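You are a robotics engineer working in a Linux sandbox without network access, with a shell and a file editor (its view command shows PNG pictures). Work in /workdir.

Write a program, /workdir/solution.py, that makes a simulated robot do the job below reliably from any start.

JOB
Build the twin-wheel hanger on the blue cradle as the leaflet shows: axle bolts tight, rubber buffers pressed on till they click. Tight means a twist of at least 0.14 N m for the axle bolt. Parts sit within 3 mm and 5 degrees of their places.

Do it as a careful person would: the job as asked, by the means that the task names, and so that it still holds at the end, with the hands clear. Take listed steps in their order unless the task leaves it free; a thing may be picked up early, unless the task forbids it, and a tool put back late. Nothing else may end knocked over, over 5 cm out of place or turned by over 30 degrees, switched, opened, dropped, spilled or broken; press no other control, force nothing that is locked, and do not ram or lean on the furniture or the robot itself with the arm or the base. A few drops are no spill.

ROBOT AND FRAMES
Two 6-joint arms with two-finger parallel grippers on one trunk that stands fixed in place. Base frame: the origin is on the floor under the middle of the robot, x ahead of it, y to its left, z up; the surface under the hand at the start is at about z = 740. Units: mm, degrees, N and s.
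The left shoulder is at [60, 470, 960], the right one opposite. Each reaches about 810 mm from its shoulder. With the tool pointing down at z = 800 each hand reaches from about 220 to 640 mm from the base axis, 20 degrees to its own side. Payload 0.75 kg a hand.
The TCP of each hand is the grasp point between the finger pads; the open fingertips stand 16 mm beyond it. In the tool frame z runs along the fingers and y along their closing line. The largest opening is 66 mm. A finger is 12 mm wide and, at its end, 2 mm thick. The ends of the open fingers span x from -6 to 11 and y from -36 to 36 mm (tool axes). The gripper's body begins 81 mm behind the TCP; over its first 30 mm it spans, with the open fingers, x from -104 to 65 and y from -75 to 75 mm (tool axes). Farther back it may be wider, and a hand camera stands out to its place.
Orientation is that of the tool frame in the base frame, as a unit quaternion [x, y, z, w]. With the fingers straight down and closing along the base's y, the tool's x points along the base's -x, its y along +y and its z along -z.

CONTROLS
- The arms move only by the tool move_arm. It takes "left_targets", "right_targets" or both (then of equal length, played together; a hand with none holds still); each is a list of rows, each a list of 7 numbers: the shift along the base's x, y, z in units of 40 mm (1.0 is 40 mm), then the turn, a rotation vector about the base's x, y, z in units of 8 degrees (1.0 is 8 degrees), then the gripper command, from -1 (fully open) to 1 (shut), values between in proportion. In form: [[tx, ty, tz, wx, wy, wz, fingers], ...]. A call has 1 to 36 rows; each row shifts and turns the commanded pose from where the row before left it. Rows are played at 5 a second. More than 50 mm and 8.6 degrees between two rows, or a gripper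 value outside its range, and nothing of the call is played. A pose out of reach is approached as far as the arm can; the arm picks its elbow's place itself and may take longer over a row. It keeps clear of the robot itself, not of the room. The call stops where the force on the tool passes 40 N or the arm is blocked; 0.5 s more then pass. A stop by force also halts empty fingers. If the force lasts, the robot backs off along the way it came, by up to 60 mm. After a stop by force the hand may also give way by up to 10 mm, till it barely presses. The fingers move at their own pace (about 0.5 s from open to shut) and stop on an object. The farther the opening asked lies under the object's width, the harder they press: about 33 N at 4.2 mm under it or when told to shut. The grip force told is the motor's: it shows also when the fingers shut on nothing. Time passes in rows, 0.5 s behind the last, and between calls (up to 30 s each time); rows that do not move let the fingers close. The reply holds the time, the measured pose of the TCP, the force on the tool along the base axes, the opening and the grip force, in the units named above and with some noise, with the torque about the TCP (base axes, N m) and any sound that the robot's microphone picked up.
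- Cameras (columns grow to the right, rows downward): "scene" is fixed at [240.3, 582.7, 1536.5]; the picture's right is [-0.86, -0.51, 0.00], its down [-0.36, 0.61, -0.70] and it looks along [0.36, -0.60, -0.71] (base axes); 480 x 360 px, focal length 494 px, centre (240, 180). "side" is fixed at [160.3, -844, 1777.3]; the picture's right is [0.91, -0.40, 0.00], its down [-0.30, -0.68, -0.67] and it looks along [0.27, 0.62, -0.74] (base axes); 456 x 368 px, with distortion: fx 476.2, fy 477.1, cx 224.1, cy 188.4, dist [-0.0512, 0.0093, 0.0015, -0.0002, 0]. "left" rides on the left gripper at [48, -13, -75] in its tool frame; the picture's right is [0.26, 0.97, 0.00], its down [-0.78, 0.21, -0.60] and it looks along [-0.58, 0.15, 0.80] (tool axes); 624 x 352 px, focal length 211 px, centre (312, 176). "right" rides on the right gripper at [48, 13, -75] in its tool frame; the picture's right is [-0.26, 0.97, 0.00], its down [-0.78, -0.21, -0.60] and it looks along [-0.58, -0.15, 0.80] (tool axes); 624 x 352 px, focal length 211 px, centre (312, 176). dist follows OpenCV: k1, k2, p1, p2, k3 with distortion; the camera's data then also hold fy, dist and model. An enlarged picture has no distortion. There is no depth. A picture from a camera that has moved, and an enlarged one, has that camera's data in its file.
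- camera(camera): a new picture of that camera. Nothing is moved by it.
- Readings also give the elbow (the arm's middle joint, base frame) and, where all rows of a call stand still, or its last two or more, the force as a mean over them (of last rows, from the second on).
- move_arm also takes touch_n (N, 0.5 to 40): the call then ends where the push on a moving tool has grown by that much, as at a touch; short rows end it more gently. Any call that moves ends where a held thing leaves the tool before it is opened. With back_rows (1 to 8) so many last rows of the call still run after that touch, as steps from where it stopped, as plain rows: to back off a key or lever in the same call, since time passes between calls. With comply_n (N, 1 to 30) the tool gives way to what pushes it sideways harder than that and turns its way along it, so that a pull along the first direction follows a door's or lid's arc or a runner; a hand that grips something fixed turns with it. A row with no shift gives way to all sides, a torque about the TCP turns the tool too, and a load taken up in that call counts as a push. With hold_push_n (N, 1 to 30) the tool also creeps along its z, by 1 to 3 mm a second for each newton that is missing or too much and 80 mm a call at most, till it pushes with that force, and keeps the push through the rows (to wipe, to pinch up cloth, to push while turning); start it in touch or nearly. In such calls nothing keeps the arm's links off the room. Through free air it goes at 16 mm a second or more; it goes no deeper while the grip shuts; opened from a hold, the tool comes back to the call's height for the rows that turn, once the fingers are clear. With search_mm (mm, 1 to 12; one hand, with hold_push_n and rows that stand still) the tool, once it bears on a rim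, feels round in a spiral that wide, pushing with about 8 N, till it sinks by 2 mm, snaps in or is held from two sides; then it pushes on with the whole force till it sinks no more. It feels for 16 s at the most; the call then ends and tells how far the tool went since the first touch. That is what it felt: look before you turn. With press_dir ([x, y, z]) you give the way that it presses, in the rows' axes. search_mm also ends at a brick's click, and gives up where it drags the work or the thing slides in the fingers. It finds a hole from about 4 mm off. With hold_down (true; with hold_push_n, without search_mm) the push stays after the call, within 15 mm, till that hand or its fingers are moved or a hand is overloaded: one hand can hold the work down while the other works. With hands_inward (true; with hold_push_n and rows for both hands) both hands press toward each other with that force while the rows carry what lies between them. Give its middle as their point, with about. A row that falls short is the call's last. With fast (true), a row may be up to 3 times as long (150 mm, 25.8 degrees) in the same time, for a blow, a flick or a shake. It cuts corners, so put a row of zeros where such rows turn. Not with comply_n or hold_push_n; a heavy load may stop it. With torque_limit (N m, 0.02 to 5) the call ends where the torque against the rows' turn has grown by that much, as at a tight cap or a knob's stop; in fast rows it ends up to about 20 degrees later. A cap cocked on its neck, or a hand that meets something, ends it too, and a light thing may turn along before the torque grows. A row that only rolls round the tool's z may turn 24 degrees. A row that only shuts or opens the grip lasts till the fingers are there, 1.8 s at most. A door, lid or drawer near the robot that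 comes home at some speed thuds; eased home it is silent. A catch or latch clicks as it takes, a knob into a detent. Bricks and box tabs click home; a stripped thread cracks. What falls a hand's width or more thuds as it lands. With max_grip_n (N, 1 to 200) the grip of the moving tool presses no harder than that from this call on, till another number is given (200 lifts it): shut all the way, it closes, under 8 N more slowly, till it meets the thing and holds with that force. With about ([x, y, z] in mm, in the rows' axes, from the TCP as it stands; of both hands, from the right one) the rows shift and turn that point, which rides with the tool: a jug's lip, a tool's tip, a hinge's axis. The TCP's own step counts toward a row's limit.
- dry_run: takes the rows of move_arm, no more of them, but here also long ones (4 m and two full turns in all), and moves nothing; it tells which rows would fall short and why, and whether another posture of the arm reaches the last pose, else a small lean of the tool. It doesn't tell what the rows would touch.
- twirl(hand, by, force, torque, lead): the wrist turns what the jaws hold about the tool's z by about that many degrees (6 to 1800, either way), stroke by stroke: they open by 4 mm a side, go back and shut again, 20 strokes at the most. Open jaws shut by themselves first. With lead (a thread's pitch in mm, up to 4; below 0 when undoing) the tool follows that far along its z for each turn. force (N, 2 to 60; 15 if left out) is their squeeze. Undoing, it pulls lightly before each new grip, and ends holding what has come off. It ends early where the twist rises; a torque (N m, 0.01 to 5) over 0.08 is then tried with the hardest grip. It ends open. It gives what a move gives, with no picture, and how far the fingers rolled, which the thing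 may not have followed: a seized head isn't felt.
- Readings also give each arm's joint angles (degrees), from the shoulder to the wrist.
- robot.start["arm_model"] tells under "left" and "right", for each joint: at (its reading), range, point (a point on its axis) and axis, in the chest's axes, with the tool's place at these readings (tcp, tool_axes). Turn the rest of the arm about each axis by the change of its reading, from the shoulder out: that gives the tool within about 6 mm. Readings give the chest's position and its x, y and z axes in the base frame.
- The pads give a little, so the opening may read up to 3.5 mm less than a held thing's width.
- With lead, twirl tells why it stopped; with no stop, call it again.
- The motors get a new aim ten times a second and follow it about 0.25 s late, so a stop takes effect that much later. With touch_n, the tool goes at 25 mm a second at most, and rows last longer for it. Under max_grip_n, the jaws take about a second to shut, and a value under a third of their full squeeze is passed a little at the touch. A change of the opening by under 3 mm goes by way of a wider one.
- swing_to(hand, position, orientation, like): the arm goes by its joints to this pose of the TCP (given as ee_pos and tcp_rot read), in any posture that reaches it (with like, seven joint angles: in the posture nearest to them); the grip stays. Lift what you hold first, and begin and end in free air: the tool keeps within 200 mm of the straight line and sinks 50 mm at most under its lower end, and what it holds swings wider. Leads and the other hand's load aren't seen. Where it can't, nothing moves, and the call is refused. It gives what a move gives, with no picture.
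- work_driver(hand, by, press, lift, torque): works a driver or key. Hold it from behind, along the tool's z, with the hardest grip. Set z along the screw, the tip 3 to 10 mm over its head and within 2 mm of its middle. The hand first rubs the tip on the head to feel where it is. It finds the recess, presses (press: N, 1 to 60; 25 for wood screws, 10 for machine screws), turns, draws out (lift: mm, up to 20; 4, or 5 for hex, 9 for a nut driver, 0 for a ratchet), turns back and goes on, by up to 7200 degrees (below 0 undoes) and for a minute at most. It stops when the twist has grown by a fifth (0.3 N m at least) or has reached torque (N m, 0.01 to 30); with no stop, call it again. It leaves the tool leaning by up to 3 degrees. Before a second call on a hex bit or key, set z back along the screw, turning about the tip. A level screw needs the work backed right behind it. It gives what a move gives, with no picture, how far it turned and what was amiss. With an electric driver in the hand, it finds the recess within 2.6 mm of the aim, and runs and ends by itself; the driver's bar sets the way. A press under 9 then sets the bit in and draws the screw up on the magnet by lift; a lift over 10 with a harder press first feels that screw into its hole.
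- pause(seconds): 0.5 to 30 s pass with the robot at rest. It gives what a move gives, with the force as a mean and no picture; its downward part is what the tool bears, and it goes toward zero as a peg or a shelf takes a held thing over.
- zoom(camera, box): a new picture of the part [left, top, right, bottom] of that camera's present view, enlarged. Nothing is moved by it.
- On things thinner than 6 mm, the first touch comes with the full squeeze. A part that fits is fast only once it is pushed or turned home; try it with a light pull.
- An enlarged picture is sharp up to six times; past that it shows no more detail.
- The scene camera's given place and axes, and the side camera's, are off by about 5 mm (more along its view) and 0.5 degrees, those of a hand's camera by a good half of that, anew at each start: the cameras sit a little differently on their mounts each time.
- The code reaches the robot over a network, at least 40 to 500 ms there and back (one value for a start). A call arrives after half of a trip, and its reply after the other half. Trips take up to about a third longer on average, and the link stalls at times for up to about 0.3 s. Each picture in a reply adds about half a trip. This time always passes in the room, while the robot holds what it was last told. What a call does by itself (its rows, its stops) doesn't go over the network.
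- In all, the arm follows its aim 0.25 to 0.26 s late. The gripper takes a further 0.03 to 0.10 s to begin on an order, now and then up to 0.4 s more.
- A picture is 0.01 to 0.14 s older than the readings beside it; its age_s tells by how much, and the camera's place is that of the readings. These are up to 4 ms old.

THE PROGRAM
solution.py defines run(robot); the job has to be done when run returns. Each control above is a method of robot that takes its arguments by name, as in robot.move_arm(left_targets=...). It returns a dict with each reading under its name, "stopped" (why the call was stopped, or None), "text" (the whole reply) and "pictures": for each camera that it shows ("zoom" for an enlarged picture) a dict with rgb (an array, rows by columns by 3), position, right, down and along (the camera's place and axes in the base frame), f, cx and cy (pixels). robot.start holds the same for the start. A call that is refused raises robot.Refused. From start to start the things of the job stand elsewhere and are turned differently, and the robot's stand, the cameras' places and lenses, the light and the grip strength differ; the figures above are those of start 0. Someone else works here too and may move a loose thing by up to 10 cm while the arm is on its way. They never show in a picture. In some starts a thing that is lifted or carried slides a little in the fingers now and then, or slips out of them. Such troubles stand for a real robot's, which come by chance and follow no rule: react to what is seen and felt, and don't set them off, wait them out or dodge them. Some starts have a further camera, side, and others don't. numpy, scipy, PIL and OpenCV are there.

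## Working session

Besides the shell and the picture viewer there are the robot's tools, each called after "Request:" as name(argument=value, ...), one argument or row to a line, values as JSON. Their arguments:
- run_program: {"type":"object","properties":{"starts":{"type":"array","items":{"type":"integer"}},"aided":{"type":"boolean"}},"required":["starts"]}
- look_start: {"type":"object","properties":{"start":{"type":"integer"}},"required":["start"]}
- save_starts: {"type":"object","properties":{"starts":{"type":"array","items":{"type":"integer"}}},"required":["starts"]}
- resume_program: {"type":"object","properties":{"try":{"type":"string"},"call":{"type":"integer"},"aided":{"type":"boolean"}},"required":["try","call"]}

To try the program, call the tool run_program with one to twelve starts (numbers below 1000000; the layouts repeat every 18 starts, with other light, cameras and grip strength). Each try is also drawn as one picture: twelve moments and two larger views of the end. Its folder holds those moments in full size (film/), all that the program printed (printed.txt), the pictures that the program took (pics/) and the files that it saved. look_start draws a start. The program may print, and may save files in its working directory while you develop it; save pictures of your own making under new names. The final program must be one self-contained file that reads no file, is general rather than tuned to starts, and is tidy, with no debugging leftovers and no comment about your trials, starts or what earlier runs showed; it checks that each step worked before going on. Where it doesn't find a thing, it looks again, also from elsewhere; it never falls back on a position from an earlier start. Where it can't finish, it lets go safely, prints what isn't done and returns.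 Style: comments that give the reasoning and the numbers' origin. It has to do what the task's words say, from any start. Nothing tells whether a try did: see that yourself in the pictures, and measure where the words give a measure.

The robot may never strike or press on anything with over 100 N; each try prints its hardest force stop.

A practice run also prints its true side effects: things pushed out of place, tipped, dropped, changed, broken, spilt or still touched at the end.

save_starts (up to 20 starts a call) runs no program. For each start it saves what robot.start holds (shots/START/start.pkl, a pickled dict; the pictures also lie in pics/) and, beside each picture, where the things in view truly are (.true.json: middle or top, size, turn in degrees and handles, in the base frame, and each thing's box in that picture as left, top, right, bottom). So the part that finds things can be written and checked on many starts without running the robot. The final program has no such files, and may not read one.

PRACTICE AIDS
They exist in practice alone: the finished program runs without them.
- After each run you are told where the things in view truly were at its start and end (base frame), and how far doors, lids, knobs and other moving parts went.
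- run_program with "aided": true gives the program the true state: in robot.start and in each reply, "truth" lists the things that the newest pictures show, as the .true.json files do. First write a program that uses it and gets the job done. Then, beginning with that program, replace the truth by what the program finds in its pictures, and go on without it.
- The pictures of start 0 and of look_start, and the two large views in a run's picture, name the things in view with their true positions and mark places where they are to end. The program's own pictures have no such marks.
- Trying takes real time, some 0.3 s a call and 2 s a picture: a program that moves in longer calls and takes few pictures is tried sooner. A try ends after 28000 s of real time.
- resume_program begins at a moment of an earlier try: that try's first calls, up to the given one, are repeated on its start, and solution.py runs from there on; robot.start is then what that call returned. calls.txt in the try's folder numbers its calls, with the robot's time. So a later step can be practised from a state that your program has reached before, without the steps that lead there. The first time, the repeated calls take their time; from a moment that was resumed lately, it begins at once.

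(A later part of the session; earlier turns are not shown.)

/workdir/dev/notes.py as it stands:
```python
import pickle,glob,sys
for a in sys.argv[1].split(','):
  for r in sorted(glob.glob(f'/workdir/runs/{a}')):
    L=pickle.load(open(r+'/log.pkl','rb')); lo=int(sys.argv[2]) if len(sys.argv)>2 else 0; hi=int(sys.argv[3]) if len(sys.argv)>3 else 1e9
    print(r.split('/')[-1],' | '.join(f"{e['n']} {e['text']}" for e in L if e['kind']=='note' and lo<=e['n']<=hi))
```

Request:
run_program(
  starts=[205,212,198,200,202,204,207,208,210,213,214,215],
  aided=true,
)

```text
start 205: the program ran to its end; ended at 1699 s after 1162 calls; force stops 0; side effects: tw wheel0 on the floor; picture: runs/032_start205/film.png
truly, at the start (base frame, mm): hanger frame middle [345.0, 349.0, 766.0], turned -68.0 degrees; nylon wheel middle [273.0, -89.0, 749.0], turned 47.0 degrees; brass bush middle [520.0, -84.0, 773.0], turned -89.0 degrees; axle washer middle [470.0, -84.0, 770.0], turned -89.0 degrees; nylon wheel middle [321.0, -217.0, 749.0], turned -78.0 degrees; brass bush middle [521.0, -136.0, 773.0], turned -89.0 degrees; axle washer middle [471.0, -136.0, 770.0], turned -89.0 degrees; axle bolt middle [298.0, 16.0, 747.0], turned -118.0 degrees; rubber buffer middle [420.0, -85.0, 769.0], turned -89.0 degrees; axle bolt middle [595.0, -246.0, 747.0], turned -11.0 degrees; rubber buffer middle [421.0, -137.0, 769.0], turned -89.0 degrees; axle board middle [496.0, -110.0, 756.0], turned -89.0 degrees; nylon guide middle [385.0, -295.0, 753.0], turned -84.0 degrees; coil spring middle [295.0, -330.0, 751.0], turned -95.0 degrees; nylon guide middle [375.0, -355.0, 753.0], turned -98.0 degrees; latch plate middle [495.0, -335.0, 749.0], turned -87.0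 degrees
truly, at the end (base frame, mm): hanger frame middle [437.0, 101.0, 770.0], turned -88.0 degrees; nylon wheel middle [640.0, 444.0, 9.0], turned -159.0 degrees; brass bush middle [484.0, 153.0, 773.0], turned -2.0 degrees; axle washer middle [484.0, 153.0, 788.0], turned -22.0 degrees; nylon wheel middle [485.0, 152.0, 769.0], turned 104.0 degrees; brass bush middle [487.0, 52.0, 773.0], turned -26.0 degrees; axle washer middle [487.0, 52.0, 788.0], turned -9.0 degrees; axle bolt middle [484.0, 153.0, 782.0], turned -104.0 degrees; rubber buffer middle [482.0, 209.0, 770.0], turned 85.0 degrees; axle bolt middle [487.0, 53.0, 782.0], turned 122.0 degrees; rubber buffer middle [489.0, -3.0, 770.0], turned 44.0 degrees; anti-jump disc middle [310.0, 550.0, 749.0], turned -90.0 degrees; wax pot middle [410.0, 535.0, 763.0], turned -90.0 degrees; latch bar middle [295.0, -530.0, 746.0], turned -88.0 degrees; nylon guide middle [375.0, -355.0, 753.0], turned -98.0 degrees; coil spring middle [295.0, -330.0, 751.0], turned -95.0 degrees
222 left wheel: the wheel is not where it was expected
457 right wheel: no wheel is to be found
675 right bush: the right arm was stopped in row 4 (right hand): the held thing left the tool
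692 right bush: the grip on the bush failed
841 left bolt: the left arm was stopped in row 3 (left hand): the held thing left the tool
1162 calls 1162 sim 1699 real 2898

start 212: the program ran to its end; ended at 1899 s after 1141 calls; force stops 0; side effects: none; picture: runs/032_start212/film.png
truly, at the start (base frame, mm): hanger frame middle [448.0, 411.0, 766.0], turned 141.0 degrees; nylon wheel middle [330.0, 93.0, 749.0], turned -90.0 degrees; brass bush middle [548.0, -40.0, 773.0], turned -89.0 degrees; axle washer middle [498.0, -40.0, 770.0], turned -89.0 degrees; nylon wheel middle [431.0, -172.0, 749.0], turned 98.0 degrees; brass bush middle [549.0, -92.0, 773.0], turned -89.0 degrees; axle washer middle [499.0, -92.0, 770.0], turned -89.0 degrees; axle bolt middle [649.0, -159.0, 747.0], turned 91.0 degrees; rubber buffer middle [448.0, -41.0, 769.0], turned -89.0 degrees; axle bolt middle [294.0, -150.0, 747.0], turned 127.0 degrees; rubber buffer middle [449.0, -93.0, 769.0], turned -89.0 degrees; coil spring middle [345.0, -280.0, 751.0], turned -95.0 degrees; nylon guide middle [435.0, -245.0, 753.0], turned -84.0 degrees; nylon guide middle [425.0, -305.0, 753.0], turned -98.0 degrees; axle board middle [523.0, -66.0, 756.0], turned -89.0 degrees; frame rest middle [412.0, 392.0, 746.0], turned 179.0 degrees
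truly, at the end (base frame, mm): hanger frame middle [486.0, 151.0, 770.0], turned -90.0 degrees; nylon wheel middle [535.0, 201.0, 769.0], turned 41.0 degrees; brass bush middle [535.0, 201.0, 773.0], turned -108.0 degrees; axle washer middle [535.0, 201.0, 788.0], turned -63.0 degrees; nylon wheel middle [536.0, 101.0, 769.0], turned -21.0 degrees; brass bush middle [535.0, 100.0, 773.0], turned -146.0 degrees; axle washer middle [535.0, 101.0, 788.0], turned -56.0 degrees; axle bolt middle [535.0, 201.0, 782.0], turned -168.0 degrees; rubber buffer middle [535.0, 257.0, 770.0], turned 84.0 degrees; axle bolt middle [535.0, 101.0, 782.0], turned 124.0 degrees; rubber buffer middle [535.0, 45.0, 770.0], turned -55.0 degrees; latch bar middle [345.0, -480.0, 746.0], turned -88.0 degrees; anti-jump disc middle [360.0, 600.0, 749.0], turned -90.0 degrees; frame rest middle [414.0, 394.0, 746.0], turned 176.0 degrees; wax pot middle [460.0, 585.0, 763.0], turned -90.0 degrees; nylon guide middle [425.0, -305.0, 753.0], turned -98.0 degrees
77 frame on its pins: the frame tips in the fingers
627 left washer: the fingers do not get down round the washer
733 right washer: the washer is not in line with its bush
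983 left buffer: the buffer is not where it was expected
1141 calls 1141 sim 1899 real 3071

start 198: the program ran to its end; ended at 1373 s after 918 calls; force stops 0; side effects: none; picture: runs/032_start198/film.png
truly, at the start (base frame, mm): hanger frame middle [592.0, 225.0, 767.0], turned -76.0 degrees; nylon wheel middle [421.0, 29.0, 749.0], turned 155.0 degrees; brass bush middle [598.0, -167.0, 773.0], turned -84.0 degrees; axle washer middle [548.0, -172.0, 770.0], turned -84.0 degrees; nylon wheel middle [410.0, -346.0, 749.0], turned 171.0 degrees; brass bush middle [603.0, -219.0, 773.0], turned -84.0 degrees; axle washer middle [553.0, -224.0, 770.0], turned -84.0 degrees; axle bolt middle [581.0, -300.0, 747.0], turned -135.0 degrees; rubber buffer middle [498.0, -177.0, 769.0], turned -84.0 degrees; axle bolt middle [407.0, -231.0, 747.0], turned -14.0 degrees; rubber buffer middle [503.0, -229.0, 769.0], turned -84.0 degrees; nylon guide middle [485.0, -395.0, 753.0], turned -84.0 degrees; coil spring middle [395.0, -430.0, 751.0], turned -95.0 degrees; nylon guide middle [475.0, -455.0, 753.0], turned -98.0 degrees; latch plate middle [595.0, -435.0, 749.0], turned -87.0 degrees; axle board middle [575.0, -195.0, 756.0], turned -84.0 degrees
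truly, at the end (base frame, mm): hanger frame middle [536.0, 1.0, 770.0], turned -90.0 degrees; nylon wheel middle [585.0, 52.0, 769.0], turned 160.0 degrees; brass bush middle [584.0, 52.0, 773.0], turned -62.0 degrees; axle washer middle [585.0, 52.0, 788.0], turned -118.0 degrees; nylon wheel middle [586.0, -49.0, 769.0], turned 22.0 degrees; brass bush middle [585.0, -48.0, 773.0], turned -136.0 degrees; axle washer middle [523.0, -143.0, 750.0], turned -170.0 degrees; axle bolt middle [583.0, 36.0, 790.0], turned 150.0 degrees; rubber buffer middle [584.0, 107.0, 770.0], turned -145.0 degrees; axle bolt middle [529.0, -123.0, 760.0], turned -19.0 degrees; rubber buffer middle [586.0, -105.0, 770.0], turned 154.0 degrees; coil spring middle [395.0, -430.0, 751.0], turned -95.0 degrees; anti-jump disc middle [395.0, 530.0, 749.0], turned -90.0 degrees; anti-jump disc middle [410.0, 450.0, 749.0], turned -90.0 degrees; nylon guide middle [475.0, -455.0, 753.0], turned -98.0 degrees; wax pot middle [510.0, 435.0, 763.0], turned -90.0 degrees
534 right washer: the washer is out of reach
539 right washer: there is no way to grip the washer
544 right washer: there is no way to grip the washer
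548 right washer: there is no way to grip the washer
552 right washer: there is no way to grip the washer
556 right washer: there is no way to grip the washer
720 left bolt: no bolt is to be found
918 calls 918 sim 1373 real 2510

start 200: the program ran to its end; ended at 1562 s after 1069 calls; force stops 0; side effects: none; picture: runs/032_start200/film.png
truly, at the start (base frame, mm): hanger frame middle [407.0, 341.0, 765.0], turned 47.0 degrees; nylon wheel middle [342.0, 60.0, 749.0], turned -60.0 degrees; brass bush middle [511.0, -54.0, 773.0], turned -86.0 degrees; axle washer middle [462.0, -58.0, 770.0], turned -86.0 degrees; nylon wheel middle [344.0, -194.0, 749.0], turned -64.0 degrees; brass bush middle [515.0, -106.0, 773.0], turned -86.0 degrees; axle washer middle [466.0, -110.0, 770.0], turned -86.0 degrees; axle bolt middle [625.0, -208.0, 747.0], turned 1.0 degrees; rubber buffer middle [412.0, -62.0, 769.0], turned -86.0 degrees; axle bolt middle [468.0, -179.0, 747.0], turned 9.0 degrees; rubber buffer middle [416.0, -113.0, 769.0], turned -86.0 degrees; frame rest middle [447.0, 368.0, 746.0], turned -159.0 degrees; coil spring middle [345.0, -330.0, 751.0], turned -95.0 degrees; nylon guide middle [435.0, -295.0, 753.0], turned -84.0 degrees; axle board middle [489.0, -82.0, 756.0], turned -86.0 degrees; nylon guide middle [425.0, -355.0, 753.0], turned -98.0 degrees
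truly, at the end (base frame, mm): hanger frame middle [486.0, 99.0, 770.0], turned -91.0 degrees; nylon wheel middle [535.0, 149.0, 769.0], turned 151.0 degrees; brass bush middle [535.0, 148.0, 773.0], turned 165.0 degrees; axle washer middle [456.0, -25.0, 750.0], turned -38.0 degrees; nylon wheel middle [534.0, 49.0, 769.0], turned -1.0 degrees; brass bush middle [533.0, 48.0, 773.0], turned -39.0 degrees; axle washer middle [535.0, 149.0, 788.0], turned 135.0 degrees; axle bolt middle [535.0, 148.0, 782.0], turned 27.0 degrees; rubber buffer middle [536.0, 204.0, 770.0], turned 71.0 degrees; axle bolt middle [377.0, -199.0, 747.0], turned 25.0 degrees; rubber buffer middle [533.0, -8.0, 770.0], turned 5.0 degrees; latch bar middle [345.0, -530.0, 746.0], turned -88.0 degrees; anti-jump disc middle [360.0, 550.0, 749.0], turned -90.0 degrees; wax pot middle [460.0, 535.0, 763.0], turned -90.0 degrees; coil spring middle [345.0, -330.0, 751.0], turned -95.0 degrees; nylon guide middle [425.0, -355.0, 753.0], turned -98.0 degrees
158 left wheel: the wheel is not where it was expected
745 right washer: no washer is to be found
1069 calls 1069 sim 1561 real 2610

start 202: the program ran to its end; ended at 2106 s after 1268 calls; force stops 0; side effects: none; picture: runs/032_start202/film.png
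truly, at the start (base frame, mm): hanger frame middle [458.0, 229.0, 766.0], turned -72.0 degrees; nylon wheel middle [321.0, -218.0, 749.0], turned 83.0 degrees; brass bush middle [503.0, -189.0, 773.0], turned -88.0 degrees; axle washer middle [453.0, -190.0, 770.0], turned -88.0 degrees; nylon wheel middle [296.0, -54.0, 749.0], turned 95.0 degrees; brass bush middle [505.0, -241.0, 773.0], turned -88.0 degrees; axle washer middle [455.0, -242.0, 770.0], turned -88.0 degrees; axle bolt middle [288.0, -139.0, 747.0], turned -76.0 degrees; rubber buffer middle [403.0, -192.0, 769.0], turned -88.0 degrees; axle bolt middle [413.0, -340.0, 747.0], turned -74.0 degrees; rubber buffer middle [405.0, -244.0, 769.0], turned -88.0 degrees; frame rest middle [477.0, 251.0, 746.0], turned 168.0 degrees; axle board middle [479.0, -216.0, 756.0], turned -88.0 degrees; nylon guide middle [385.0, -395.0, 753.0], turned -84.0 degrees; coil spring middle [295.0, -430.0, 751.0], turned -95.0 degrees; leaflet middle [726.0, -5.0, 873.0], turned -98.0 degrees
truly, at the end (base frame, mm): hanger frame middle [437.0, 0.0, 770.0], turned -90.0 degrees; nylon wheel middle [485.0, 51.0, 769.0], turned -113.0 degrees; brass bush middle [485.0, 51.0, 773.0], turned 18.0 degrees; axle washer middle [485.0, 51.0, 788.0], turned -27.0 degrees; nylon wheel middle [231.0, 61.0, 749.0], turned 23.0 degrees; brass bush middle [486.0, -49.0, 773.0], turned -27.0 degrees; axle washer middle [485.0, -48.0, 788.0], turned 21.0 degrees; axle bolt middle [338.0, -94.0, 756.0], turned -107.0 degrees; rubber buffer middle [485.0, 106.0, 770.0], turned -17.0 degrees; axle bolt middle [485.0, 50.0, 782.0], turned 101.0 degrees; rubber buffer middle [486.0, -106.0, 770.0], turned 39.0 degrees; anti-jump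 disc middle [310.0, 450.0, 749.0], turned -90.0 degrees; wax pot middle [410.0, 435.0, 763.0], turned -90.0 degrees; anti-jump disc middle [295.0, 530.0, 749.0], turned -90.0 degrees; nylon guide middle [375.0, -455.0, 753.0], turned -98.0 degrees; coil spring middle [295.0, -430.0, 751.0], turned -95.0 degrees
89 frame on its pins: the frame tips in the fingers
151 frame on its pins: the frame tips in the fingers
468 right wheel: no wheel is to be found
528 left bush: the bush has moved in the fingers
755 left washer: the washer is not in line with its bush
807 right washer: the washer is not in line with its bush
888 left bolt: the bolt is not where it was expected
1055 right bolt: the bolt is not where it was expected
1125 right bolt: no bolt is to be found
1148 left buffer: the buffer is held so that it does not reach its place
1268 calls 1268 sim 2106 real 3308

start 204: the program ran to its end; ended at 482 s after 336 calls; force stops 0; side effects: tw frame is still touched; picture: runs/032_start204/film.png
truly, at the start (base frame, mm): hanger frame middle [525.0, 257.0, 766.0], turned 94.0 degrees; nylon wheel middle [381.0, -158.0, 749.0], turned 8.0 degrees; brass bush middle [566.0, -193.0, 773.0], turned -91.0 degrees; axle washer middle [516.0, -192.0, 770.0], turned -91.0 degrees; nylon wheel middle [373.0, -260.0, 749.0], turned 69.0 degrees; brass bush middle [565.0, -245.0, 773.0], turned -91.0 degrees; axle washer middle [515.0, -244.0, 770.0], turned -91.0 degrees; axle bolt middle [676.0, -91.0, 747.0], turned -32.0 degrees; rubber buffer middle [466.0, -192.0, 769.0], turned -91.0 degrees; axle bolt middle [660.0, -342.0, 747.0], turned -106.0 degrees; rubber buffer middle [465.0, -244.0, 769.0], turned -91.0 degrees; coil spring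 middle [395.0, -430.0, 751.0], turned -95.0 degrees; nylon guide middle [485.0, -395.0, 753.0], turned -84.0 degrees; frame rest middle [496.0, 258.0, 746.0], turned -158.0 degrees; nylon guide middle [475.0, -455.0, 753.0], turned -98.0 degrees; axle board middle [541.0, -218.0, 756.0], turned -91.0 degrees
truly, at the end (base frame, mm): hanger frame middle [544.0, -7.0, 777.0], turned -89.0 degrees; nylon wheel middle [381.0, -158.0, 749.0], turned 8.0 degrees; brass bush middle [566.0, -193.0, 773.0], turned -91.0 degrees; axle washer middle [516.0, -192.0, 770.0], turned -91.0 degrees; nylon wheel middle [373.0, -260.0, 749.0], turned 69.0 degrees; brass bush middle [565.0, -245.0, 773.0], turned -91.0 degrees; axle washer middle [515.0, -244.0, 770.0], turned -91.0 degrees; axle bolt middle [676.0, -91.0, 747.0], turned -32.0 degrees; rubber buffer middle [466.0, -192.0, 769.0], turned -91.0 degrees; axle bolt middle [660.0, -342.0, 747.0], turned -106.0 degrees; rubber buffer middle [465.0, -244.0, 769.0], turned -91.0 degrees; frame rest middle [493.0, 255.0, 746.0], turned -158.0 degrees; coil spring middle [395.0, -430.0, 751.0], turned -95.0 degrees; axle board middle [541.0, -218.0, 756.0], turned -91.0 degrees; leaflet middle [815.0, -107.0, 873.0], turned -88.0 degrees; nylon guide middle [475.0, -455.0, 753.0], turned -98.0 degrees
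83 frame on its pins: the frame tips in the fingers
336 note:2320 < wheel_frame:2023 < place_frame:1898 < dev:2362 < run:2331 RuntimeError: too many barrow moves
336 calls 336 sim 482 real 700

start 207: the program ran to its end; ended at 1539 s after 1083 calls; force stops 0; side effects: none; picture: runs/032_start207/film.png
truly, at the start (base frame, mm): hanger frame middle [445.0, 238.0, 761.0], turned 67.0 degrees; nylon wheel middle [310.0, 9.0, 749.0], turned 135.0 degrees; brass bush middle [482.0, -203.0, 773.0], turned -73.0 degrees; axle washer middle [434.0, -218.0, 770.0], turned -73.0 degrees; nylon wheel middle [284.0, -297.0, 749.0], turned -13.0 degrees; brass bush middle [497.0, -253.0, 773.0], turned -73.0 degrees; axle washer middle [449.0, -268.0, 770.0], turned -73.0 degrees; axle bolt middle [341.0, -110.0, 747.0], turned -171.0 degrees; rubber buffer middle [386.0, -233.0, 769.0], turned -73.0 degrees; axle bolt middle [584.0, -36.0, 747.0], turned -165.0 degrees; rubber buffer middle [402.0, -282.0, 769.0], turned -73.0 degrees; nylon guide middle [385.0, -395.0, 753.0], turned -84.0 degrees; latch plate middle [495.0, -435.0, 749.0], turned -87.0 degrees; nylon guide middle [375.0, -455.0, 753.0], turned -98.0 degrees; axle board middle [466.0, -235.0, 756.0], turned -73.0 degrees; coil spring middle [295.0, -430.0, 751.0], turned -95.0 degrees
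truly, at the end (base frame, mm): hanger frame middle [437.0, 0.0, 770.0], turned -91.0 degrees; nylon wheel middle [486.0, 49.0, 769.0], turned -77.0 degrees; brass bush middle [485.0, -51.0, 773.0], turned -73.0 degrees; axle washer middle [486.0, 49.0, 788.0], turned -28.0 degrees; nylon wheel middle [485.0, -51.0, 769.0], turned 139.0 degrees; brass bush middle [486.0, 49.0, 773.0], turned -71.0 degrees; axle washer middle [485.0, -51.0, 788.0], turned 83.0 degrees; axle bolt middle [486.0, 49.0, 782.0], turned 120.0 degrees; rubber buffer middle [487.0, 105.0, 770.0], turned 145.0 degrees; axle bolt middle [457.0, -131.0, 758.0], turned -85.0 degrees; rubber buffer middle [484.0, -107.0, 770.0], turned 54.0 degrees; anti-jump disc middle [310.0, 450.0, 749.0], turned -90.0 degrees; nylon guide middle [375.0, -455.0, 753.0], turned -98.0 degrees; wax pot middle [410.0, 435.0, 763.0], turned -90.0 degrees; coil spring middle [295.0, -430.0, 751.0], turned -95.0 degrees; anti-jump disc middle [295.0, 530.0, 749.0], turned -90.0 degrees
321 left bush: the bush is not where it was expected
341 left bush: the right arm was stopped in row 9 (right hand): the held thing left the tool
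646 left bolt: the bolt is held so that it does not reach its place
904 right bolt: no bolt is to be found
1083 calls 1083 sim 1539 real 2881

start 208: the program ran to its end; ended at 2056 s after 1368 calls; force stops 0; side effects: none; picture: runs/032_start208/film.png
truly, at the start (base frame, mm): hanger frame middle [410.0, 296.0, 766.0], turned -172.0 degrees; nylon wheel middle [395.0, 73.0, 749.0], turned -31.0 degrees; brass bush middle [590.0, -149.0, 773.0], turned -90.0 degrees; axle washer middle [540.0, -149.0, 770.0], turned -90.0 degrees; nylon wheel middle [417.0, -296.0, 749.0], turned 114.0 degrees; brass bush middle [590.0, -201.0, 773.0], turned -90.0 degrees; axle washer middle [540.0, -201.0, 770.0], turned -90.0 degrees; axle bolt middle [723.0, -187.0, 747.0], turned -15.0 degrees; rubber buffer middle [490.0, -149.0, 769.0], turned -90.0 degrees; axle bolt middle [597.0, -82.0, 747.0], turned -83.0 degrees; rubber buffer middle [490.0, -201.0, 769.0], turned -90.0 degrees; coil spring middle [395.0, -380.0, 751.0], turned -95.0 degrees; nylon guide middle [485.0, -345.0, 753.0], turned -84.0 degrees; nylon guide middle [475.0, -405.0, 753.0], turned -98.0 degrees; axle board middle [565.0, -175.0, 756.0], turned -90.0 degrees; frame rest middle [409.0, 304.0, 746.0], turned -172.0 degrees
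truly, at the end (base frame, mm): hanger frame middle [536.0, 50.0, 770.0], turned -90.0 degrees; nylon wheel middle [585.0, 100.0, 769.0], turned -146.0 degrees; brass bush middle [585.0, 99.0, 773.0], turned -63.0 degrees; axle washer middle [584.0, -1.0, 788.0], turned -101.0 degrees; nylon wheel middle [584.0, -1.0, 769.0], turned -72.0 degrees; brass bush middle [584.0, -1.0, 773.0], turned -11.0 degrees; axle washer middle [585.0, 99.0, 788.0], turned 50.0 degrees; axle bolt middle [584.0, -1.0, 782.0], turned 101.0 degrees; rubber buffer middle [584.0, -57.0, 770.0], turned -14.0 degrees; axle bolt middle [585.0, 99.0, 782.0], turned -164.0 degrees; rubber buffer middle [585.0, 155.0, 770.0], turned 94.0 degrees; latch bar middle [395.0, -580.0, 746.0], turned -88.0 degrees; coil spring middle [395.0, -380.0, 751.0], turned -95.0 degrees; nylon guide middle [475.0, -405.0, 753.0], turned -98.0 degrees; wax pot middle [510.0, 485.0, 763.0], turned -90.0 degrees; frame rest middle [410.0, 303.0, 746.0], turned -172.0 degrees
404 left bush: the left arm was stopped in row 9 (left hand): the held thing left the tool
451 left bush: the left arm was stopped in row 8 (left hand): the held thing left the tool
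524 right bush: the right arm was stopped in row 7 (right hand): the held thing left the tool
1107 left buffer: the buffer is not where it was expected
1270 right buffer: the buffer is not where it was expected
1286 right buffer: the buffer is not where it was expected
1304 right buffer: the left arm was stopped in row 8 (left hand): the held thing left the tool
1368 calls 1368 sim 2056 real 3255

start 210: the program ran to its end; ended at 1217 s after 884 calls; force stops 0; side effects: none; picture: runs/032_start210/film.png
truly, at the start (base frame, mm): hanger frame middle [473.0, 327.0, 766.0], turned -62.0 degrees; nylon wheel middle [358.0, 111.0, 749.0], turned 163.0 degrees; brass bush middle [540.0, -99.0, 773.0], turned -90.0 degrees; axle washer middle [490.0, -99.0, 770.0], turned -90.0 degrees; nylon wheel middle [344.0, -77.0, 749.0], turned 7.0 degrees; brass bush middle [540.0, -151.0, 773.0], turned -90.0 degrees; axle washer middle [490.0, -151.0, 770.0], turned -90.0 degrees; axle bolt middle [566.0, -208.0, 747.0], turned 25.0 degrees; rubber buffer middle [440.0, -99.0, 769.0], turned -90.0 degrees; axle bolt middle [593.0, -11.0, 747.0], turned 168.0 degrees; rubber buffer middle [440.0, -151.0, 769.0], turned -90.0 degrees; coil spring middle [345.0, -330.0, 751.0], turned -95.0 degrees; nylon guide middle [435.0, -295.0, 753.0], turned -84.0 degrees; axle board middle [515.0, -125.0, 756.0], turned -90.0 degrees; nylon guide middle [425.0, -355.0, 753.0], turned -98.0 degrees
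truly, at the end (base frame, mm): hanger frame middle [486.0, 100.0, 770.0], turned -90.0 degrees; nylon wheel middle [534.0, 150.0, 769.0], turned -9.0 degrees; brass bush middle [535.0, 150.0, 773.0], turned 165.0 degrees; axle washer middle [511.0, 143.0, 780.0], turned -60.0 degrees; nylon wheel middle [534.0, 50.0, 769.0], turned 77.0 degrees; brass bush middle [534.0, 50.0, 773.0], turned -110.0 degrees; axle washer middle [534.0, 150.0, 788.0], turned -105.0 degrees; axle bolt middle [566.0, -208.0, 747.0], turned 25.0 degrees; rubber buffer middle [535.0, 205.0, 770.0], turned -152.0 degrees; axle bolt middle [659.0, 44.0, 747.0], turned 44.0 degrees; rubber buffer middle [534.0, -7.0, 770.0], turned -160.0 degrees; latch bar middle [345.0, -530.0, 746.0], turned -88.0 degrees; anti-jump disc middle [360.0, 550.0, 749.0], turned -90.0 degrees; wax pot middle [460.0, 535.0, 763.0], turned -90.0 degrees; coil spring middle [345.0, -330.0, 751.0], turned -95.0 degrees; nylon guide middle [425.0, -355.0, 753.0], turned -98.0 degrees
649 right washer: no washer is to be found
705 left bolt: there is no way to grip the bolt
709 left bolt: there is no way to grip the bolt
713 left bolt: there is no way to grip the bolt
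717 left bolt: there is no way to grip the bolt
721 left bolt: there is no way to grip the bolt
725 left bolt: there is no way to grip the bolt
884 calls 884 sim 1216 real 2151

start 213: the program ran to its end; ended at 1790 s after 1091 calls; force stops 0; side effects: none; picture: runs/032_start213/film.png
truly, at the start (base frame, mm): hanger frame middle [407.0, 387.0, 766.0], turned 166.0 degrees; nylon wheel middle [360.0, 197.0, 749.0], turned -56.0 degrees; brass bush middle [559.0, -100.0, 773.0], turned -90.0 degrees; axle washer middle [509.0, -100.0, 770.0], turned -90.0 degrees; nylon wheel middle [377.0, -208.0, 749.0], turned 105.0 degrees; brass bush middle [560.0, -152.0, 773.0], turned -90.0 degrees; axle washer middle [510.0, -152.0, 770.0], turned -90.0 degrees; axle bolt middle [418.0, -34.0, 747.0], turned -78.0 degrees; rubber buffer middle [459.0, -100.0, 769.0], turned -90.0 degrees; axle bolt middle [347.0, 13.0, 747.0], turned 173.0 degrees; rubber buffer middle [460.0, -152.0, 769.0], turned -90.0 degrees; nylon guide middle [435.0, -295.0, 753.0], turned -84.0 degrees; nylon guide middle [425.0, -355.0, 753.0], turned -98.0 degrees; coil spring middle [345.0, -330.0, 751.0], turned -95.0 degrees; axle board middle [535.0, -126.0, 756.0], turned -90.0 degrees; latch plate middle [545.0, -335.0, 749.0], turned -87.0 degrees
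truly, at the end (base frame, mm): hanger frame middle [486.0, 100.0, 770.0], turned -90.0 degrees; nylon wheel middle [535.0, 151.0, 769.0], turned 154.0 degrees; brass bush middle [535.0, 51.0, 773.0], turned -1.0 degrees; axle washer middle [535.0, 151.0, 788.0], turned -52.0 degrees; nylon wheel middle [535.0, 51.0, 769.0], turned 32.0 degrees; brass bush middle [535.0, 151.0, 773.0], turned 35.0 degrees; axle washer middle [535.0, 51.0, 788.0], turned 179.0 degrees; axle bolt middle [534.0, 150.0, 782.0], turned -103.0 degrees; rubber buffer middle [534.0, -6.0, 770.0], turned 44.0 degrees; axle bolt middle [534.0, 50.0, 782.0], turned 95.0 degrees; rubber buffer middle [534.0, 206.0, 770.0], turned -16.0 degrees; latch bar middle [345.0, -530.0, 746.0], turned -88.0 degrees; anti-jump disc middle [360.0, 550.0, 749.0], turned -90.0 degrees; frame rest middle [367.0, 375.0, 746.0], turned -173.0 degrees; wax pot middle [460.0, 535.0, 763.0], turned -90.0 degrees; nylon guide middle [425.0, -355.0, 753.0], turned -98.0 degrees
663 left bolt: the grip on the bolt failed
743 left bolt: the grip on the bolt failed
1091 calls 1091 sim 1790 real 2915

start 214: the program ran to its end; ended at 780 s after 569 calls; force stops 0; side effects: tw washer0 is still touched; picture: runs/032_start214/film.png
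truly, at the start (base frame, mm): hanger frame middle [427.0, 180.0, 764.0], turned -14.0 degrees; nylon wheel middle [609.0, -149.0, 749.0], turned 127.0 degrees; brass bush middle [532.0, -258.0, 773.0], turned -88.0 degrees; axle washer middle [482.0, -260.0, 770.0], turned -88.0 degrees; nylon wheel middle [354.0, -74.0, 749.0], turned -120.0 degrees; brass bush middle [534.0, -310.0, 773.0], turned -88.0 degrees; axle washer middle [484.0, -312.0, 770.0], turned -88.0 degrees; axle bolt middle [365.0, -407.0, 747.0], turned 70.0 degrees; rubber buffer middle [432.0, -262.0, 769.0], turned -88.0 degrees; axle bolt middle [488.0, -181.0, 747.0], turned -79.0 degrees; rubber buffer middle [434.0, -314.0, 769.0], turned -88.0 degrees; frame rest middle [396.0, 165.0, 746.0], turned -164.0 degrees; nylon guide middle [435.0, -445.0, 753.0], turned -84.0 degrees; coil spring middle [345.0, -480.0, 751.0], turned -95.0 degrees; nylon guide middle [425.0, -505.0, 753.0], turned -98.0 degrees; axle board middle [508.0, -285.0, 756.0], turned -88.0 degrees
truly, at the end (base frame, mm): hanger frame middle [486.0, -50.0, 770.0], turned -91.0 degrees; nylon wheel middle [535.0, 0.0, 769.0], turned 165.0 degrees; brass bush middle [496.0, -51.0, 769.0], turned 167.0 degrees; axle washer middle [483.0, -64.0, 817.0], turned 1.0 degrees; nylon wheel middle [534.0, -101.0, 769.0], turned 54.0 degrees; brass bush middle [534.0, -100.0, 773.0], turned 13.0 degrees; axle washer middle [483.0, -313.0, 770.0], turned -88.0 degrees; axle bolt middle [365.0, -407.0, 747.0], turned 70.0 degrees; rubber buffer middle [431.0, -263.0, 769.0], turned -88.0 degrees; axle bolt middle [488.0, -181.0, 747.0], turned -79.0 degrees; rubber buffer middle [433.0, -315.0, 769.0], turned -88.0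 degrees; frame rest middle [396.0, 166.0, 746.0], turned -164.0 degrees; axle board middle [507.0, -286.0, 756.0], turned -88.0 degrees; anti-jump disc middle [345.0, 480.0, 749.0], turned -90.0 degrees; anti-jump disc middle [360.0, 400.0, 749.0], turned -90.0 degrees; floor guide middle [460.0, 475.0, 757.0], turned -102.0 degrees
206 left wheel: the wheel is not under the hole of its fork
354 left bush: the bush is not where it was expected
475 right bush: the bush does not go into its hole
545 left washer: the washer does not keep still in the fingers
549 left washer: the right arm did not get where it was sent
553 left washer: the right arm did not get where it was sent
557 left washer: the right arm did not get where it was sent
561 left washer: the right arm did not get where it was sent
565 left washer: the right arm did not get where it was sent
569 calls 569 sim 780 real 1321

start 215: the program ran to its end; ended at 1586 s after 1111 calls; force stops 0; side effects: none; picture: runs/032_start215/film.png
truly, at the start (base frame, mm): hanger frame middle [410.0, 271.0, 772.0], turned 164.0 degrees; nylon wheel middle [315.0, 0.0, 749.0], turned -30.0 degrees; brass bush middle [447.0, -141.0, 773.0], turned -100.0 degrees; axle washer middle [398.0, -132.0, 770.0], turned -100.0 degrees; nylon wheel middle [288.0, -296.0, 749.0], turned -40.0 degrees; brass bush middle [438.0, -192.0, 773.0], turned -100.0 degrees; axle washer middle [389.0, -183.0, 770.0], turned -100.0 degrees; axle bolt middle [658.0, -232.0, 747.0], turned -26.0 degrees; rubber buffer middle [349.0, -123.0, 769.0], turned -100.0 degrees; axle bolt middle [592.0, -230.0, 747.0], turned 69.0 degrees; rubber buffer middle [340.0, -174.0, 769.0], turned -100.0 degrees; nylon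 guide middle [385.0, -345.0, 753.0], turned -84.0 degrees; nylon guide middle [375.0, -405.0, 753.0], turned -98.0 degrees; coil spring middle [295.0, -380.0, 751.0], turned -95.0 degrees; latch plate middle [495.0, -385.0, 749.0], turned -87.0 degrees; axle board middle [418.0, -162.0, 756.0], turned -100.0 degrees
truly, at the end (base frame, mm): hanger frame middle [436.0, 50.0, 770.0], turned -90.0 degrees; nylon wheel middle [484.0, 100.0, 769.0], turned -160.0 degrees; brass bush middle [484.0, 100.0, 773.0], turned -140.0 degrees; axle washer middle [484.0, 101.0, 788.0], turned -21.0 degrees; nylon wheel middle [485.0, 1.0, 769.0], turned -27.0 degrees; brass bush middle [485.0, 1.0, 773.0], turned 42.0 degrees; axle washer middle [455.0, -79.0, 749.0], turned 3.0 degrees; axle bolt middle [658.0, -232.0, 747.0], turned -26.0 degrees; rubber buffer middle [-102.0, 146.0, 55.0], turned -81.0 degrees; axle bolt middle [484.0, 101.0, 782.0], turned -178.0 degrees; rubber buffer middle [484.0, 157.0, 770.0], turned -101.0 degrees; anti-jump disc middle [310.0, 500.0, 749.0], turned -90.0 degrees; wax pot middle [410.0, 485.0, 763.0], turned -90.0 degrees; nylon guide middle [375.0, -405.0, 753.0], turned -98.0 degrees; coil spring middle [295.0, -380.0, 751.0], turned -95.0 degrees; anti-jump disc middle [295.0, 580.0, 749.0], turned -90.0 degrees
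290 left bush: the bush is not where it was expected
497 right bush: the bush does not go into its hole
658 right washer: no washer is to be found
840 left buffer: the buffer is not where it was expected
1053 right buffer: the buffer is not where it was expected
1106 right buffer: no buffer is to be found
1111 calls 1111 sim 1586 real 2794
```

```bash
cd /workdir; python3 dev/notes.py '032_start204' | tr '|' '\n' | grep -v identify | tail -50; cat dev/tt.py dev/pt.py dev/show.py
```

```text
 36 frame [-107.6  253.9   -6.7] [   0.1   -0.8 -175.9] [ 74.2 260.2  -6.6] 
 40 shift -12 -12 0 4 
 40 wheel l (-5, (1, 180)) 0.5 
 48 short -2.1 
 55 frame [-96.9 267.9  -3.9] [  -8.3   -3.1 -175.1] [ 82.9 274.5 -12.5] 
 58 lift l 15 
 80 hold [-0.3  0.2 -3.5  1.1 -6.1  0.5] 
 83 !! frame on its pins: the frame tips in the fingers 
 88 frame [-101.1  266.8   -4.7] [ -10.4   -2.5 -175.8] [ 78.2 272.3 -15.4] 
 91 shift -6 0 15 6.5 
 91 wheel l (-5, (1, 180)) 0.5 
 98 short 0.2 
 105 frame [-93.1 260.1  -4.5] [  -0.7   -0.2 -161.7] [ 84.2 288.7  -5.3] 
 108 lift l 15 
 131 hold [-0.3  0.  -2.8 -0.4 -1.5 -0.1] 
 131 frame [-99.8 259.1   4.9] [  -1.5    0.1 -162.2] [ 77.5 286.9   3.3] 
 143 frame [-26.7  53.1   4. ] [0. 0. 0.] [-26.7  53.1   4. ] 
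 143 wheel l (-40, (1, 180)) 6.0 
 151 short -1.2 
 174 left 2.2 
 179 frame [ 5.1 -8.3  3.1] [-0.1  5.2  0.5] [ 4.  -9.1 11.3] 
 179 wheel r (-45, (-1, 180)) 7.3 
 194 short -0.5 
 216 left 1.5 
 221 frame [1.2 1.3 2.3] [0.2 4.  0. ] [0.3 1.3 8.7] 
 221 wheel l (-45, (1, 180)) 7.3 
 237 short -0.8 
 260 left 2.1 
 265 frame [ 5.2 -0.4  2.8] [-0.2  4.9  1.8] [ 4.3 -3.4 10.7] 
 265 wheel r (-45, (-1, 180)) 8.2 
 279 short -0.6 
 296 left 0.0 
 301 frame [0.7 0.7 1.9] [0.2 3.5 0. ] [-0.1  0.7  7.5] 
 301 wheel l (-45, (1, 180)) 7.4 
 313 short 0.0 
 336 !! note:2320 < wheel_frame:2023 < place_frame:1898 < dev:2362 < run:2331 RuntimeError: too many barrow moves
exec(open('/workdir/dev/lib.py').read())
L=loadlog('/workdir/runs/'+sys.argv[1]); last={}
for e in L:
    if e['kind']=='truth' and int(sys.argv[3])<=e['n']<=int(sys.argv[4]):
        s=str([(t['centre'],t['tilt']) for t in e['truth'] if any(k in t['name'] for k in sys.argv[2].split(','))])
        if s!=last: print(e['n'],s)
        last=s
exec(open('/workdir/dev/lib.py').read())
run=glob.glob(f'/workdir/runs/{sys.argv[1]}')[0]; a=int(sys.argv[2]); b=int(sys.argv[3]); f=lambda v,k=1:' '.join(f'{x:5.{k}f}' for x in v)
L=loadlog(run); F=None
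for e in L:
    if e['kind']=='mark': F=e['state']['fixed'][1]
    if e['kind']=='fit':
        for d in e['bodies']:
            if d['name']=='frame': F=d['T']
    if not a<=e['n']<=b: continue
    if e['kind']=='move': m=e
    if e['kind']=='note': print('   ',e['text'])
    if e['kind']=='fit': print('   ',e['calls'],e['by'][:7],' '.join(f"{d['name']} {r[0]:.2f}/{r[1]}" for d,r in zip(e['bodies'],e['res'])),'|',' | '.join(f(m).replace('  ',' ') for m in e['moved']))
    if e['kind']=='play' and e['part'] is not None:
        D=inv(F)@e['part']; p=D[:3,3].copy(); p[1]-=np.sign(p[1])*(50 if abs(p[1])<80 else 108)
        print(e['n'],e['by'][:10],f(p),'tilt',f(D[:2,2]/RAD),'way',''.join('-0+'[int(w)+1] for w in e['way']),'lag',f((e['aim']-e['q'])[:5]),'w',e['w'])
exec(open('/workdir/dev/lib.py').read())
# usage: show.py run:call[:w] ...   overlay of the last fit that used this picture call
ims=[]; cols=2; scale=1
for a in sys.argv[1:]:
    if a.startswith('c='): cols=int(a[2:]); continue
    if a.startswith('s='): scale=float(a[2:]); continue
    run,c,*o=a.split(':'); run=glob.glob(f'/workdir/runs/{run}')[0]; c=int(c); L=loadlog(run)
    es=[e for e in L if e['kind']=='fit' and c in e['calls']]
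    if not es or 'raw' in o: ims.append(label(picof(run,c).rgb,c)); continue
    e=es[-1]; v=viewof(run,e); p=v.pictures[e['calls'].index(c)]
    B=[mkbody(d) for d in e['bodies']+e['scene']]
    ims.append(label(overlay(v,p,B),c))
sheet(ims,cols,scale=scale)
```

View /workdir/runs/032_start204/film.png

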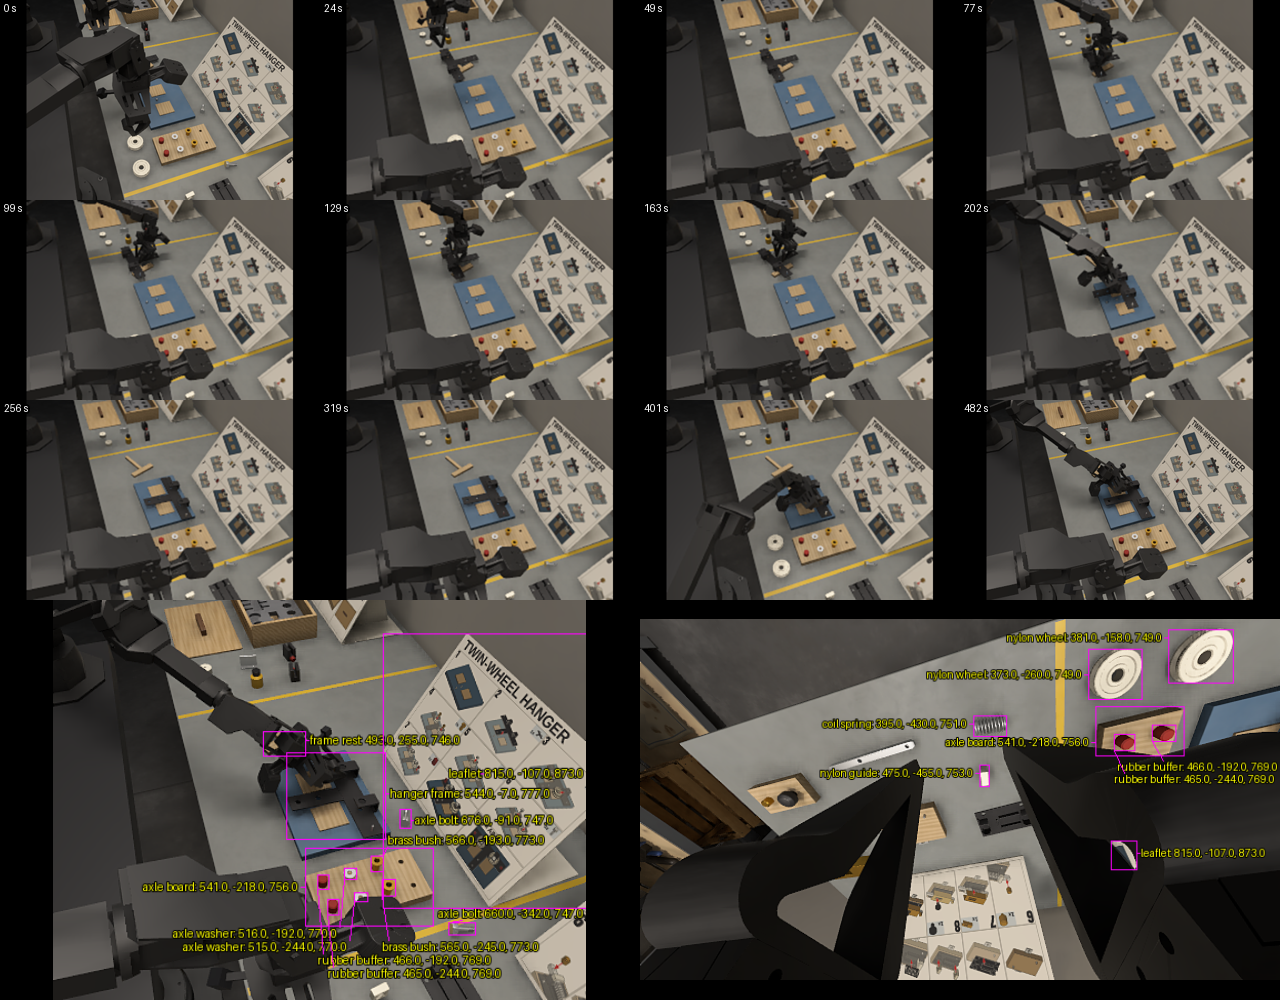

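```bash
cd /workdir && python3 dev/tt.py 032_start204 frame,cradle 140 336 | cut -c1-200; cat dev/fr.py
```

```text
140 [([511.0, 55.0, 781.0], 1), ([493.0, 255.0, 746.0], 0)]
142 [([514.0, 55.0, 774.0], 0), ([493.0, 255.0, 746.0], 0)]
152 [([514.0, 56.0, 774.0], 0), ([493.0, 255.0, 746.0], 0)]
153 [([538.0, 0.0, 785.0], 7), ([493.0, 255.0, 746.0], 0)]
156 [([538.0, -2.0, 785.0], 7), ([493.0, 255.0, 746.0], 0)]
157 [([537.0, -4.0, 785.0], 7), ([493.0, 255.0, 746.0], 0)]
166 [([536.0, -4.0, 783.0], 6), ([493.0, 255.0, 746.0], 0)]
167 [([535.0, -4.0, 779.0], 4), ([493.0, 255.0, 746.0], 0)]
168 [([536.0, -3.0, 778.0], 5), ([493.0, 255.0, 746.0], 0)]
169 [([537.0, -3.0, 778.0], 6), ([493.0, 255.0, 746.0], 0)]
170 [([539.0, -5.0, 778.0], 6), ([493.0, 255.0, 746.0], 0)]
171 [([541.0, -7.0, 778.0], 6), ([493.0, 255.0, 746.0], 0)]
172 [([542.0, -8.0, 778.0], 6), ([493.0, 255.0, 746.0], 0)]
173 [([543.0, -9.0, 777.0], 5), ([493.0, 255.0, 746.0], 0)]
180 [([543.0, -9.0, 777.0], 5)]
183 [([543.0, -9.0, 777.0], 5), ([493.0, 255.0, 746.0], 0)]
196 [([538.0, -1.0, 787.0], 8), ([493.0, 255.0, 746.0], 0)]
198 [([538.0, 0.0, 787.0], 8), ([493.0, 255.0, 746.0], 0)]
199 [([534.0, 7.0, 786.0], 8), ([493.0, 255.0, 746.0], 0)]
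200 [([533.0, 8.0, 786.0], 8), ([493.0, 255.0, 746.0], 0)]
201 [([537.0, 5.0, 786.0], 8), ([493.0, 255.0, 746.0], 0)]
202 [([539.0, 4.0, 786.0], 8), ([493.0, 255.0, 746.0], 0)]
203 [([539.0, 3.0, 786.0], 8), ([493.0, 255.0, 746.0], 0)]
206 [([538.0, 4.0, 784.0], 7), ([493.0, 255.0, 746.0], 0)]
207 [([538.0, 4.0, 783.0], 6), ([493.0, 255.0, 746.0], 0)]
208 [([539.0, 3.0, 781.0], 6), ([493.0, 255.0, 746.0], 0)]
209 [([538.0, 3.0, 780.0], 5), ([493.0, 255.0, 746.0], 0)]
210 [([539.0, 3.0, 780.0], 5), ([493.0, 255.0, 746.0], 0)]
211 [([539.0, 2.0, 777.0], 4), ([493.0, 255.0, 746.0], 0)]
212 [([539.0, 1.0, 777.0], 5), ([493.0, 255.0, 746.0], 0)]
214 [([540.0, 2.0, 777.0], 5), ([493.0, 255.0, 746.0], 0)]
218 [([539.0, 2.0, 776.0], 5), ([493.0, 255.0, 746.0], 0)]
222 [([539.0, 2.0, 776.0], 5)]
224 [([539.0, 2.0, 776.0], 5), ([493.0, 255.0, 746.0], 0)]
238 [([539.0, 1.0, 776.0], 5), ([493.0, 255.0, 746.0], 0)]
239 [([537.0, 0.0, 785.0], 8), ([493.0, 255.0, 746.0], 0)]
242 [([537.0, -2.0, 785.0], 8), ([493.0, 255.0, 746.0], 0)]
243 [([537.0, -3.0, 785.0], 7), ([493.0, 255.0, 746.0], 0)]
245 [([537.0, -4.0, 786.0], 8), ([493.0, 255.0, 746.0], 0)]
248 [([534.0, -8.0, 785.0], 8), ([493.0, 255.0, 746.0], 0)]
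249 [([533.0, -8.0, 784.0], 7), ([493.0, 255.0, 746.0], 0)]
250 [([534.0, -8.0, 783.0], 7), ([493.0, 255.0, 746.0], 0)]
251 [([534.0, -4.0, 782.0], 6), ([493.0, 255.0, 746.0], 0)]
252 [([542.0, 3.0, 782.0], 6), ([493.0, 255.0, 746.0], 0)]
253 [([542.0, 1.0, 780.0], 5), ([493.0, 255.0, 746.0], 0)]
254 [([541.0, 0.0, 778.0], 4), ([493.0, 255.0, 746.0], 0)]
255 [([541.0, 0.0, 777.0], 5), ([493.0, 255.0, 746.0], 0)]
256 [([542.0, 0.0, 777.0], 5), ([493.0, 255.0, 746.0], 0)]
258 [([543.0, -1.0, 777.0], 5), ([493.0, 255.0, 746.0], 0)]
259 [([543.0, -2.0, 777.0], 5), ([493.0, 255.0, 746.0], 0)]
260 [([544.0, -2.0, 777.0], 5), ([493.0, 255.0, 746.0], 0)]
262 [([543.0, -2.0, 777.0], 5), ([493.0, 255.0, 746.0], 0)]
266 [([543.0, -2.0, 777.0], 5)]
269 [([543.0, -2.0, 777.0], 5), ([493.0, 255.0, 746.0], 0)]
281 [([537.0, 2.0, 787.0], 8), ([493.0, 255.0, 746.0], 0)]
284 [([538.0, 3.0, 786.0], 8), ([493.0, 255.0, 746.0], 0)]
285 [([538.0, 4.0, 786.0], 8), ([493.0, 255.0, 746.0], 0)]
286 [([537.0, 4.0, 785.0], 8), ([493.0, 255.0, 746.0], 0)]
291 [([537.0, 3.0, 785.0], 7), ([493.0, 255.0, 746.0], 0)]
292 [([537.0, 3.0, 784.0], 7), ([493.0, 255.0, 746.0], 0)]
293 [([539.0, 3.0, 783.0], 7), ([493.0, 255.0, 746.0], 0)]
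294 [([537.0, 2.0, 778.0], 4), ([493.0, 255.0, 746.0], 0)]
295 [([538.0, 1.0, 776.0], 3), ([493.0, 255.0, 746.0], 0)]
296 [([538.0, 1.0, 776.0], 4), ([493.0, 255.0, 746.0], 0)]
297 [([539.0, 1.0, 776.0], 4), ([493.0, 255.0, 746.0], 0)]
302 [([539.0, 1.0, 776.0], 4)]
304 [([539.0, 1.0, 776.0], 4), ([493.0, 255.0, 746.0], 0)]
315 [([537.0, -1.0, 786.0], 8), ([493.0, 255.0, 746.0], 0)]
318 [([537.0, -2.0, 786.0], 8), ([493.0, 255.0, 746.0], 0)]
320 [([537.0, -4.0, 786.0], 8), ([493.0, 255.0, 746.0], 0)]
323 [([536.0, -5.0, 785.0], 7), ([493.0, 255.0, 746.0], 0)]
324 [([536.0, -5.0, 784.0], 7), ([493.0, 255.0, 746.0], 0)]
325 [([535.0, -5.0, 784.0], 7), ([493.0, 255.0, 746.0], 0)]
328 [([537.0, -4.0, 779.0], 5), ([493.0, 255.0, 746.0], 0)]
329 [([537.0, -3.0, 778.0], 5), ([493.0, 255.0, 746.0], 0)]
330 [([539.0, -3.0, 778.0], 6), ([493.0, 255.0, 746.0], 0)]
331 [([540.0, -5.0, 778.0], 6), ([493.0, 255.0, 746.0], 0)]
332 [([542.0, -6.0, 777.0], 5), ([493.0, 255.0, 746.0], 0)]
333 [([543.0, -6.0, 777.0], 5), ([493.0, 255.0, 746.0], 0)]
334 [([544.0, -6.0, 777.0], 5), ([493.0, 255.0, 746.0], 0)]
335 [([544.0, -7.0, 777.0], 5), ([493.0, 255.0, 746.0], 0)]
exec(open('/workdir/dev/lib.py').read())
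run=glob.glob(f'/workdir/runs/{sys.argv[1]}')[0]; a=int(sys.argv[2]); b=int(sys.argv[3]); f=lambda v,k=1:' '.join(f'{x:5.{k}f}' for x in v)
L=loadlog(run); C=[e for e in L if e['kind']=='mark'][0]['state']['fixed'][0]; seat=C@FRAME_SEAT
for e in L:
    if not a<=e['n']<=b: continue
    if e['kind']=='move': m=e
    if e['kind']=='note': print('   ',e['text'])
    if e['kind']=='play' and e['part'] is not None:
        D=inv(seat)@e['part']
        print(e['n'],e['by'][:12],'p1',f(app(D,[-70,0,0])-[-70,0,0]),'p2',f(app(D,[-112.2,0,0])-[-112.2,0,0]),'ends',f([app(D,[0,s*118,0])[2] for s in (1,-1)]),'rot',f(rotvec(D[:3,:3])),'q',f(e['q'],0),'lag',f(e['aim']-e['q']),'Mz',m['M'][2])
```

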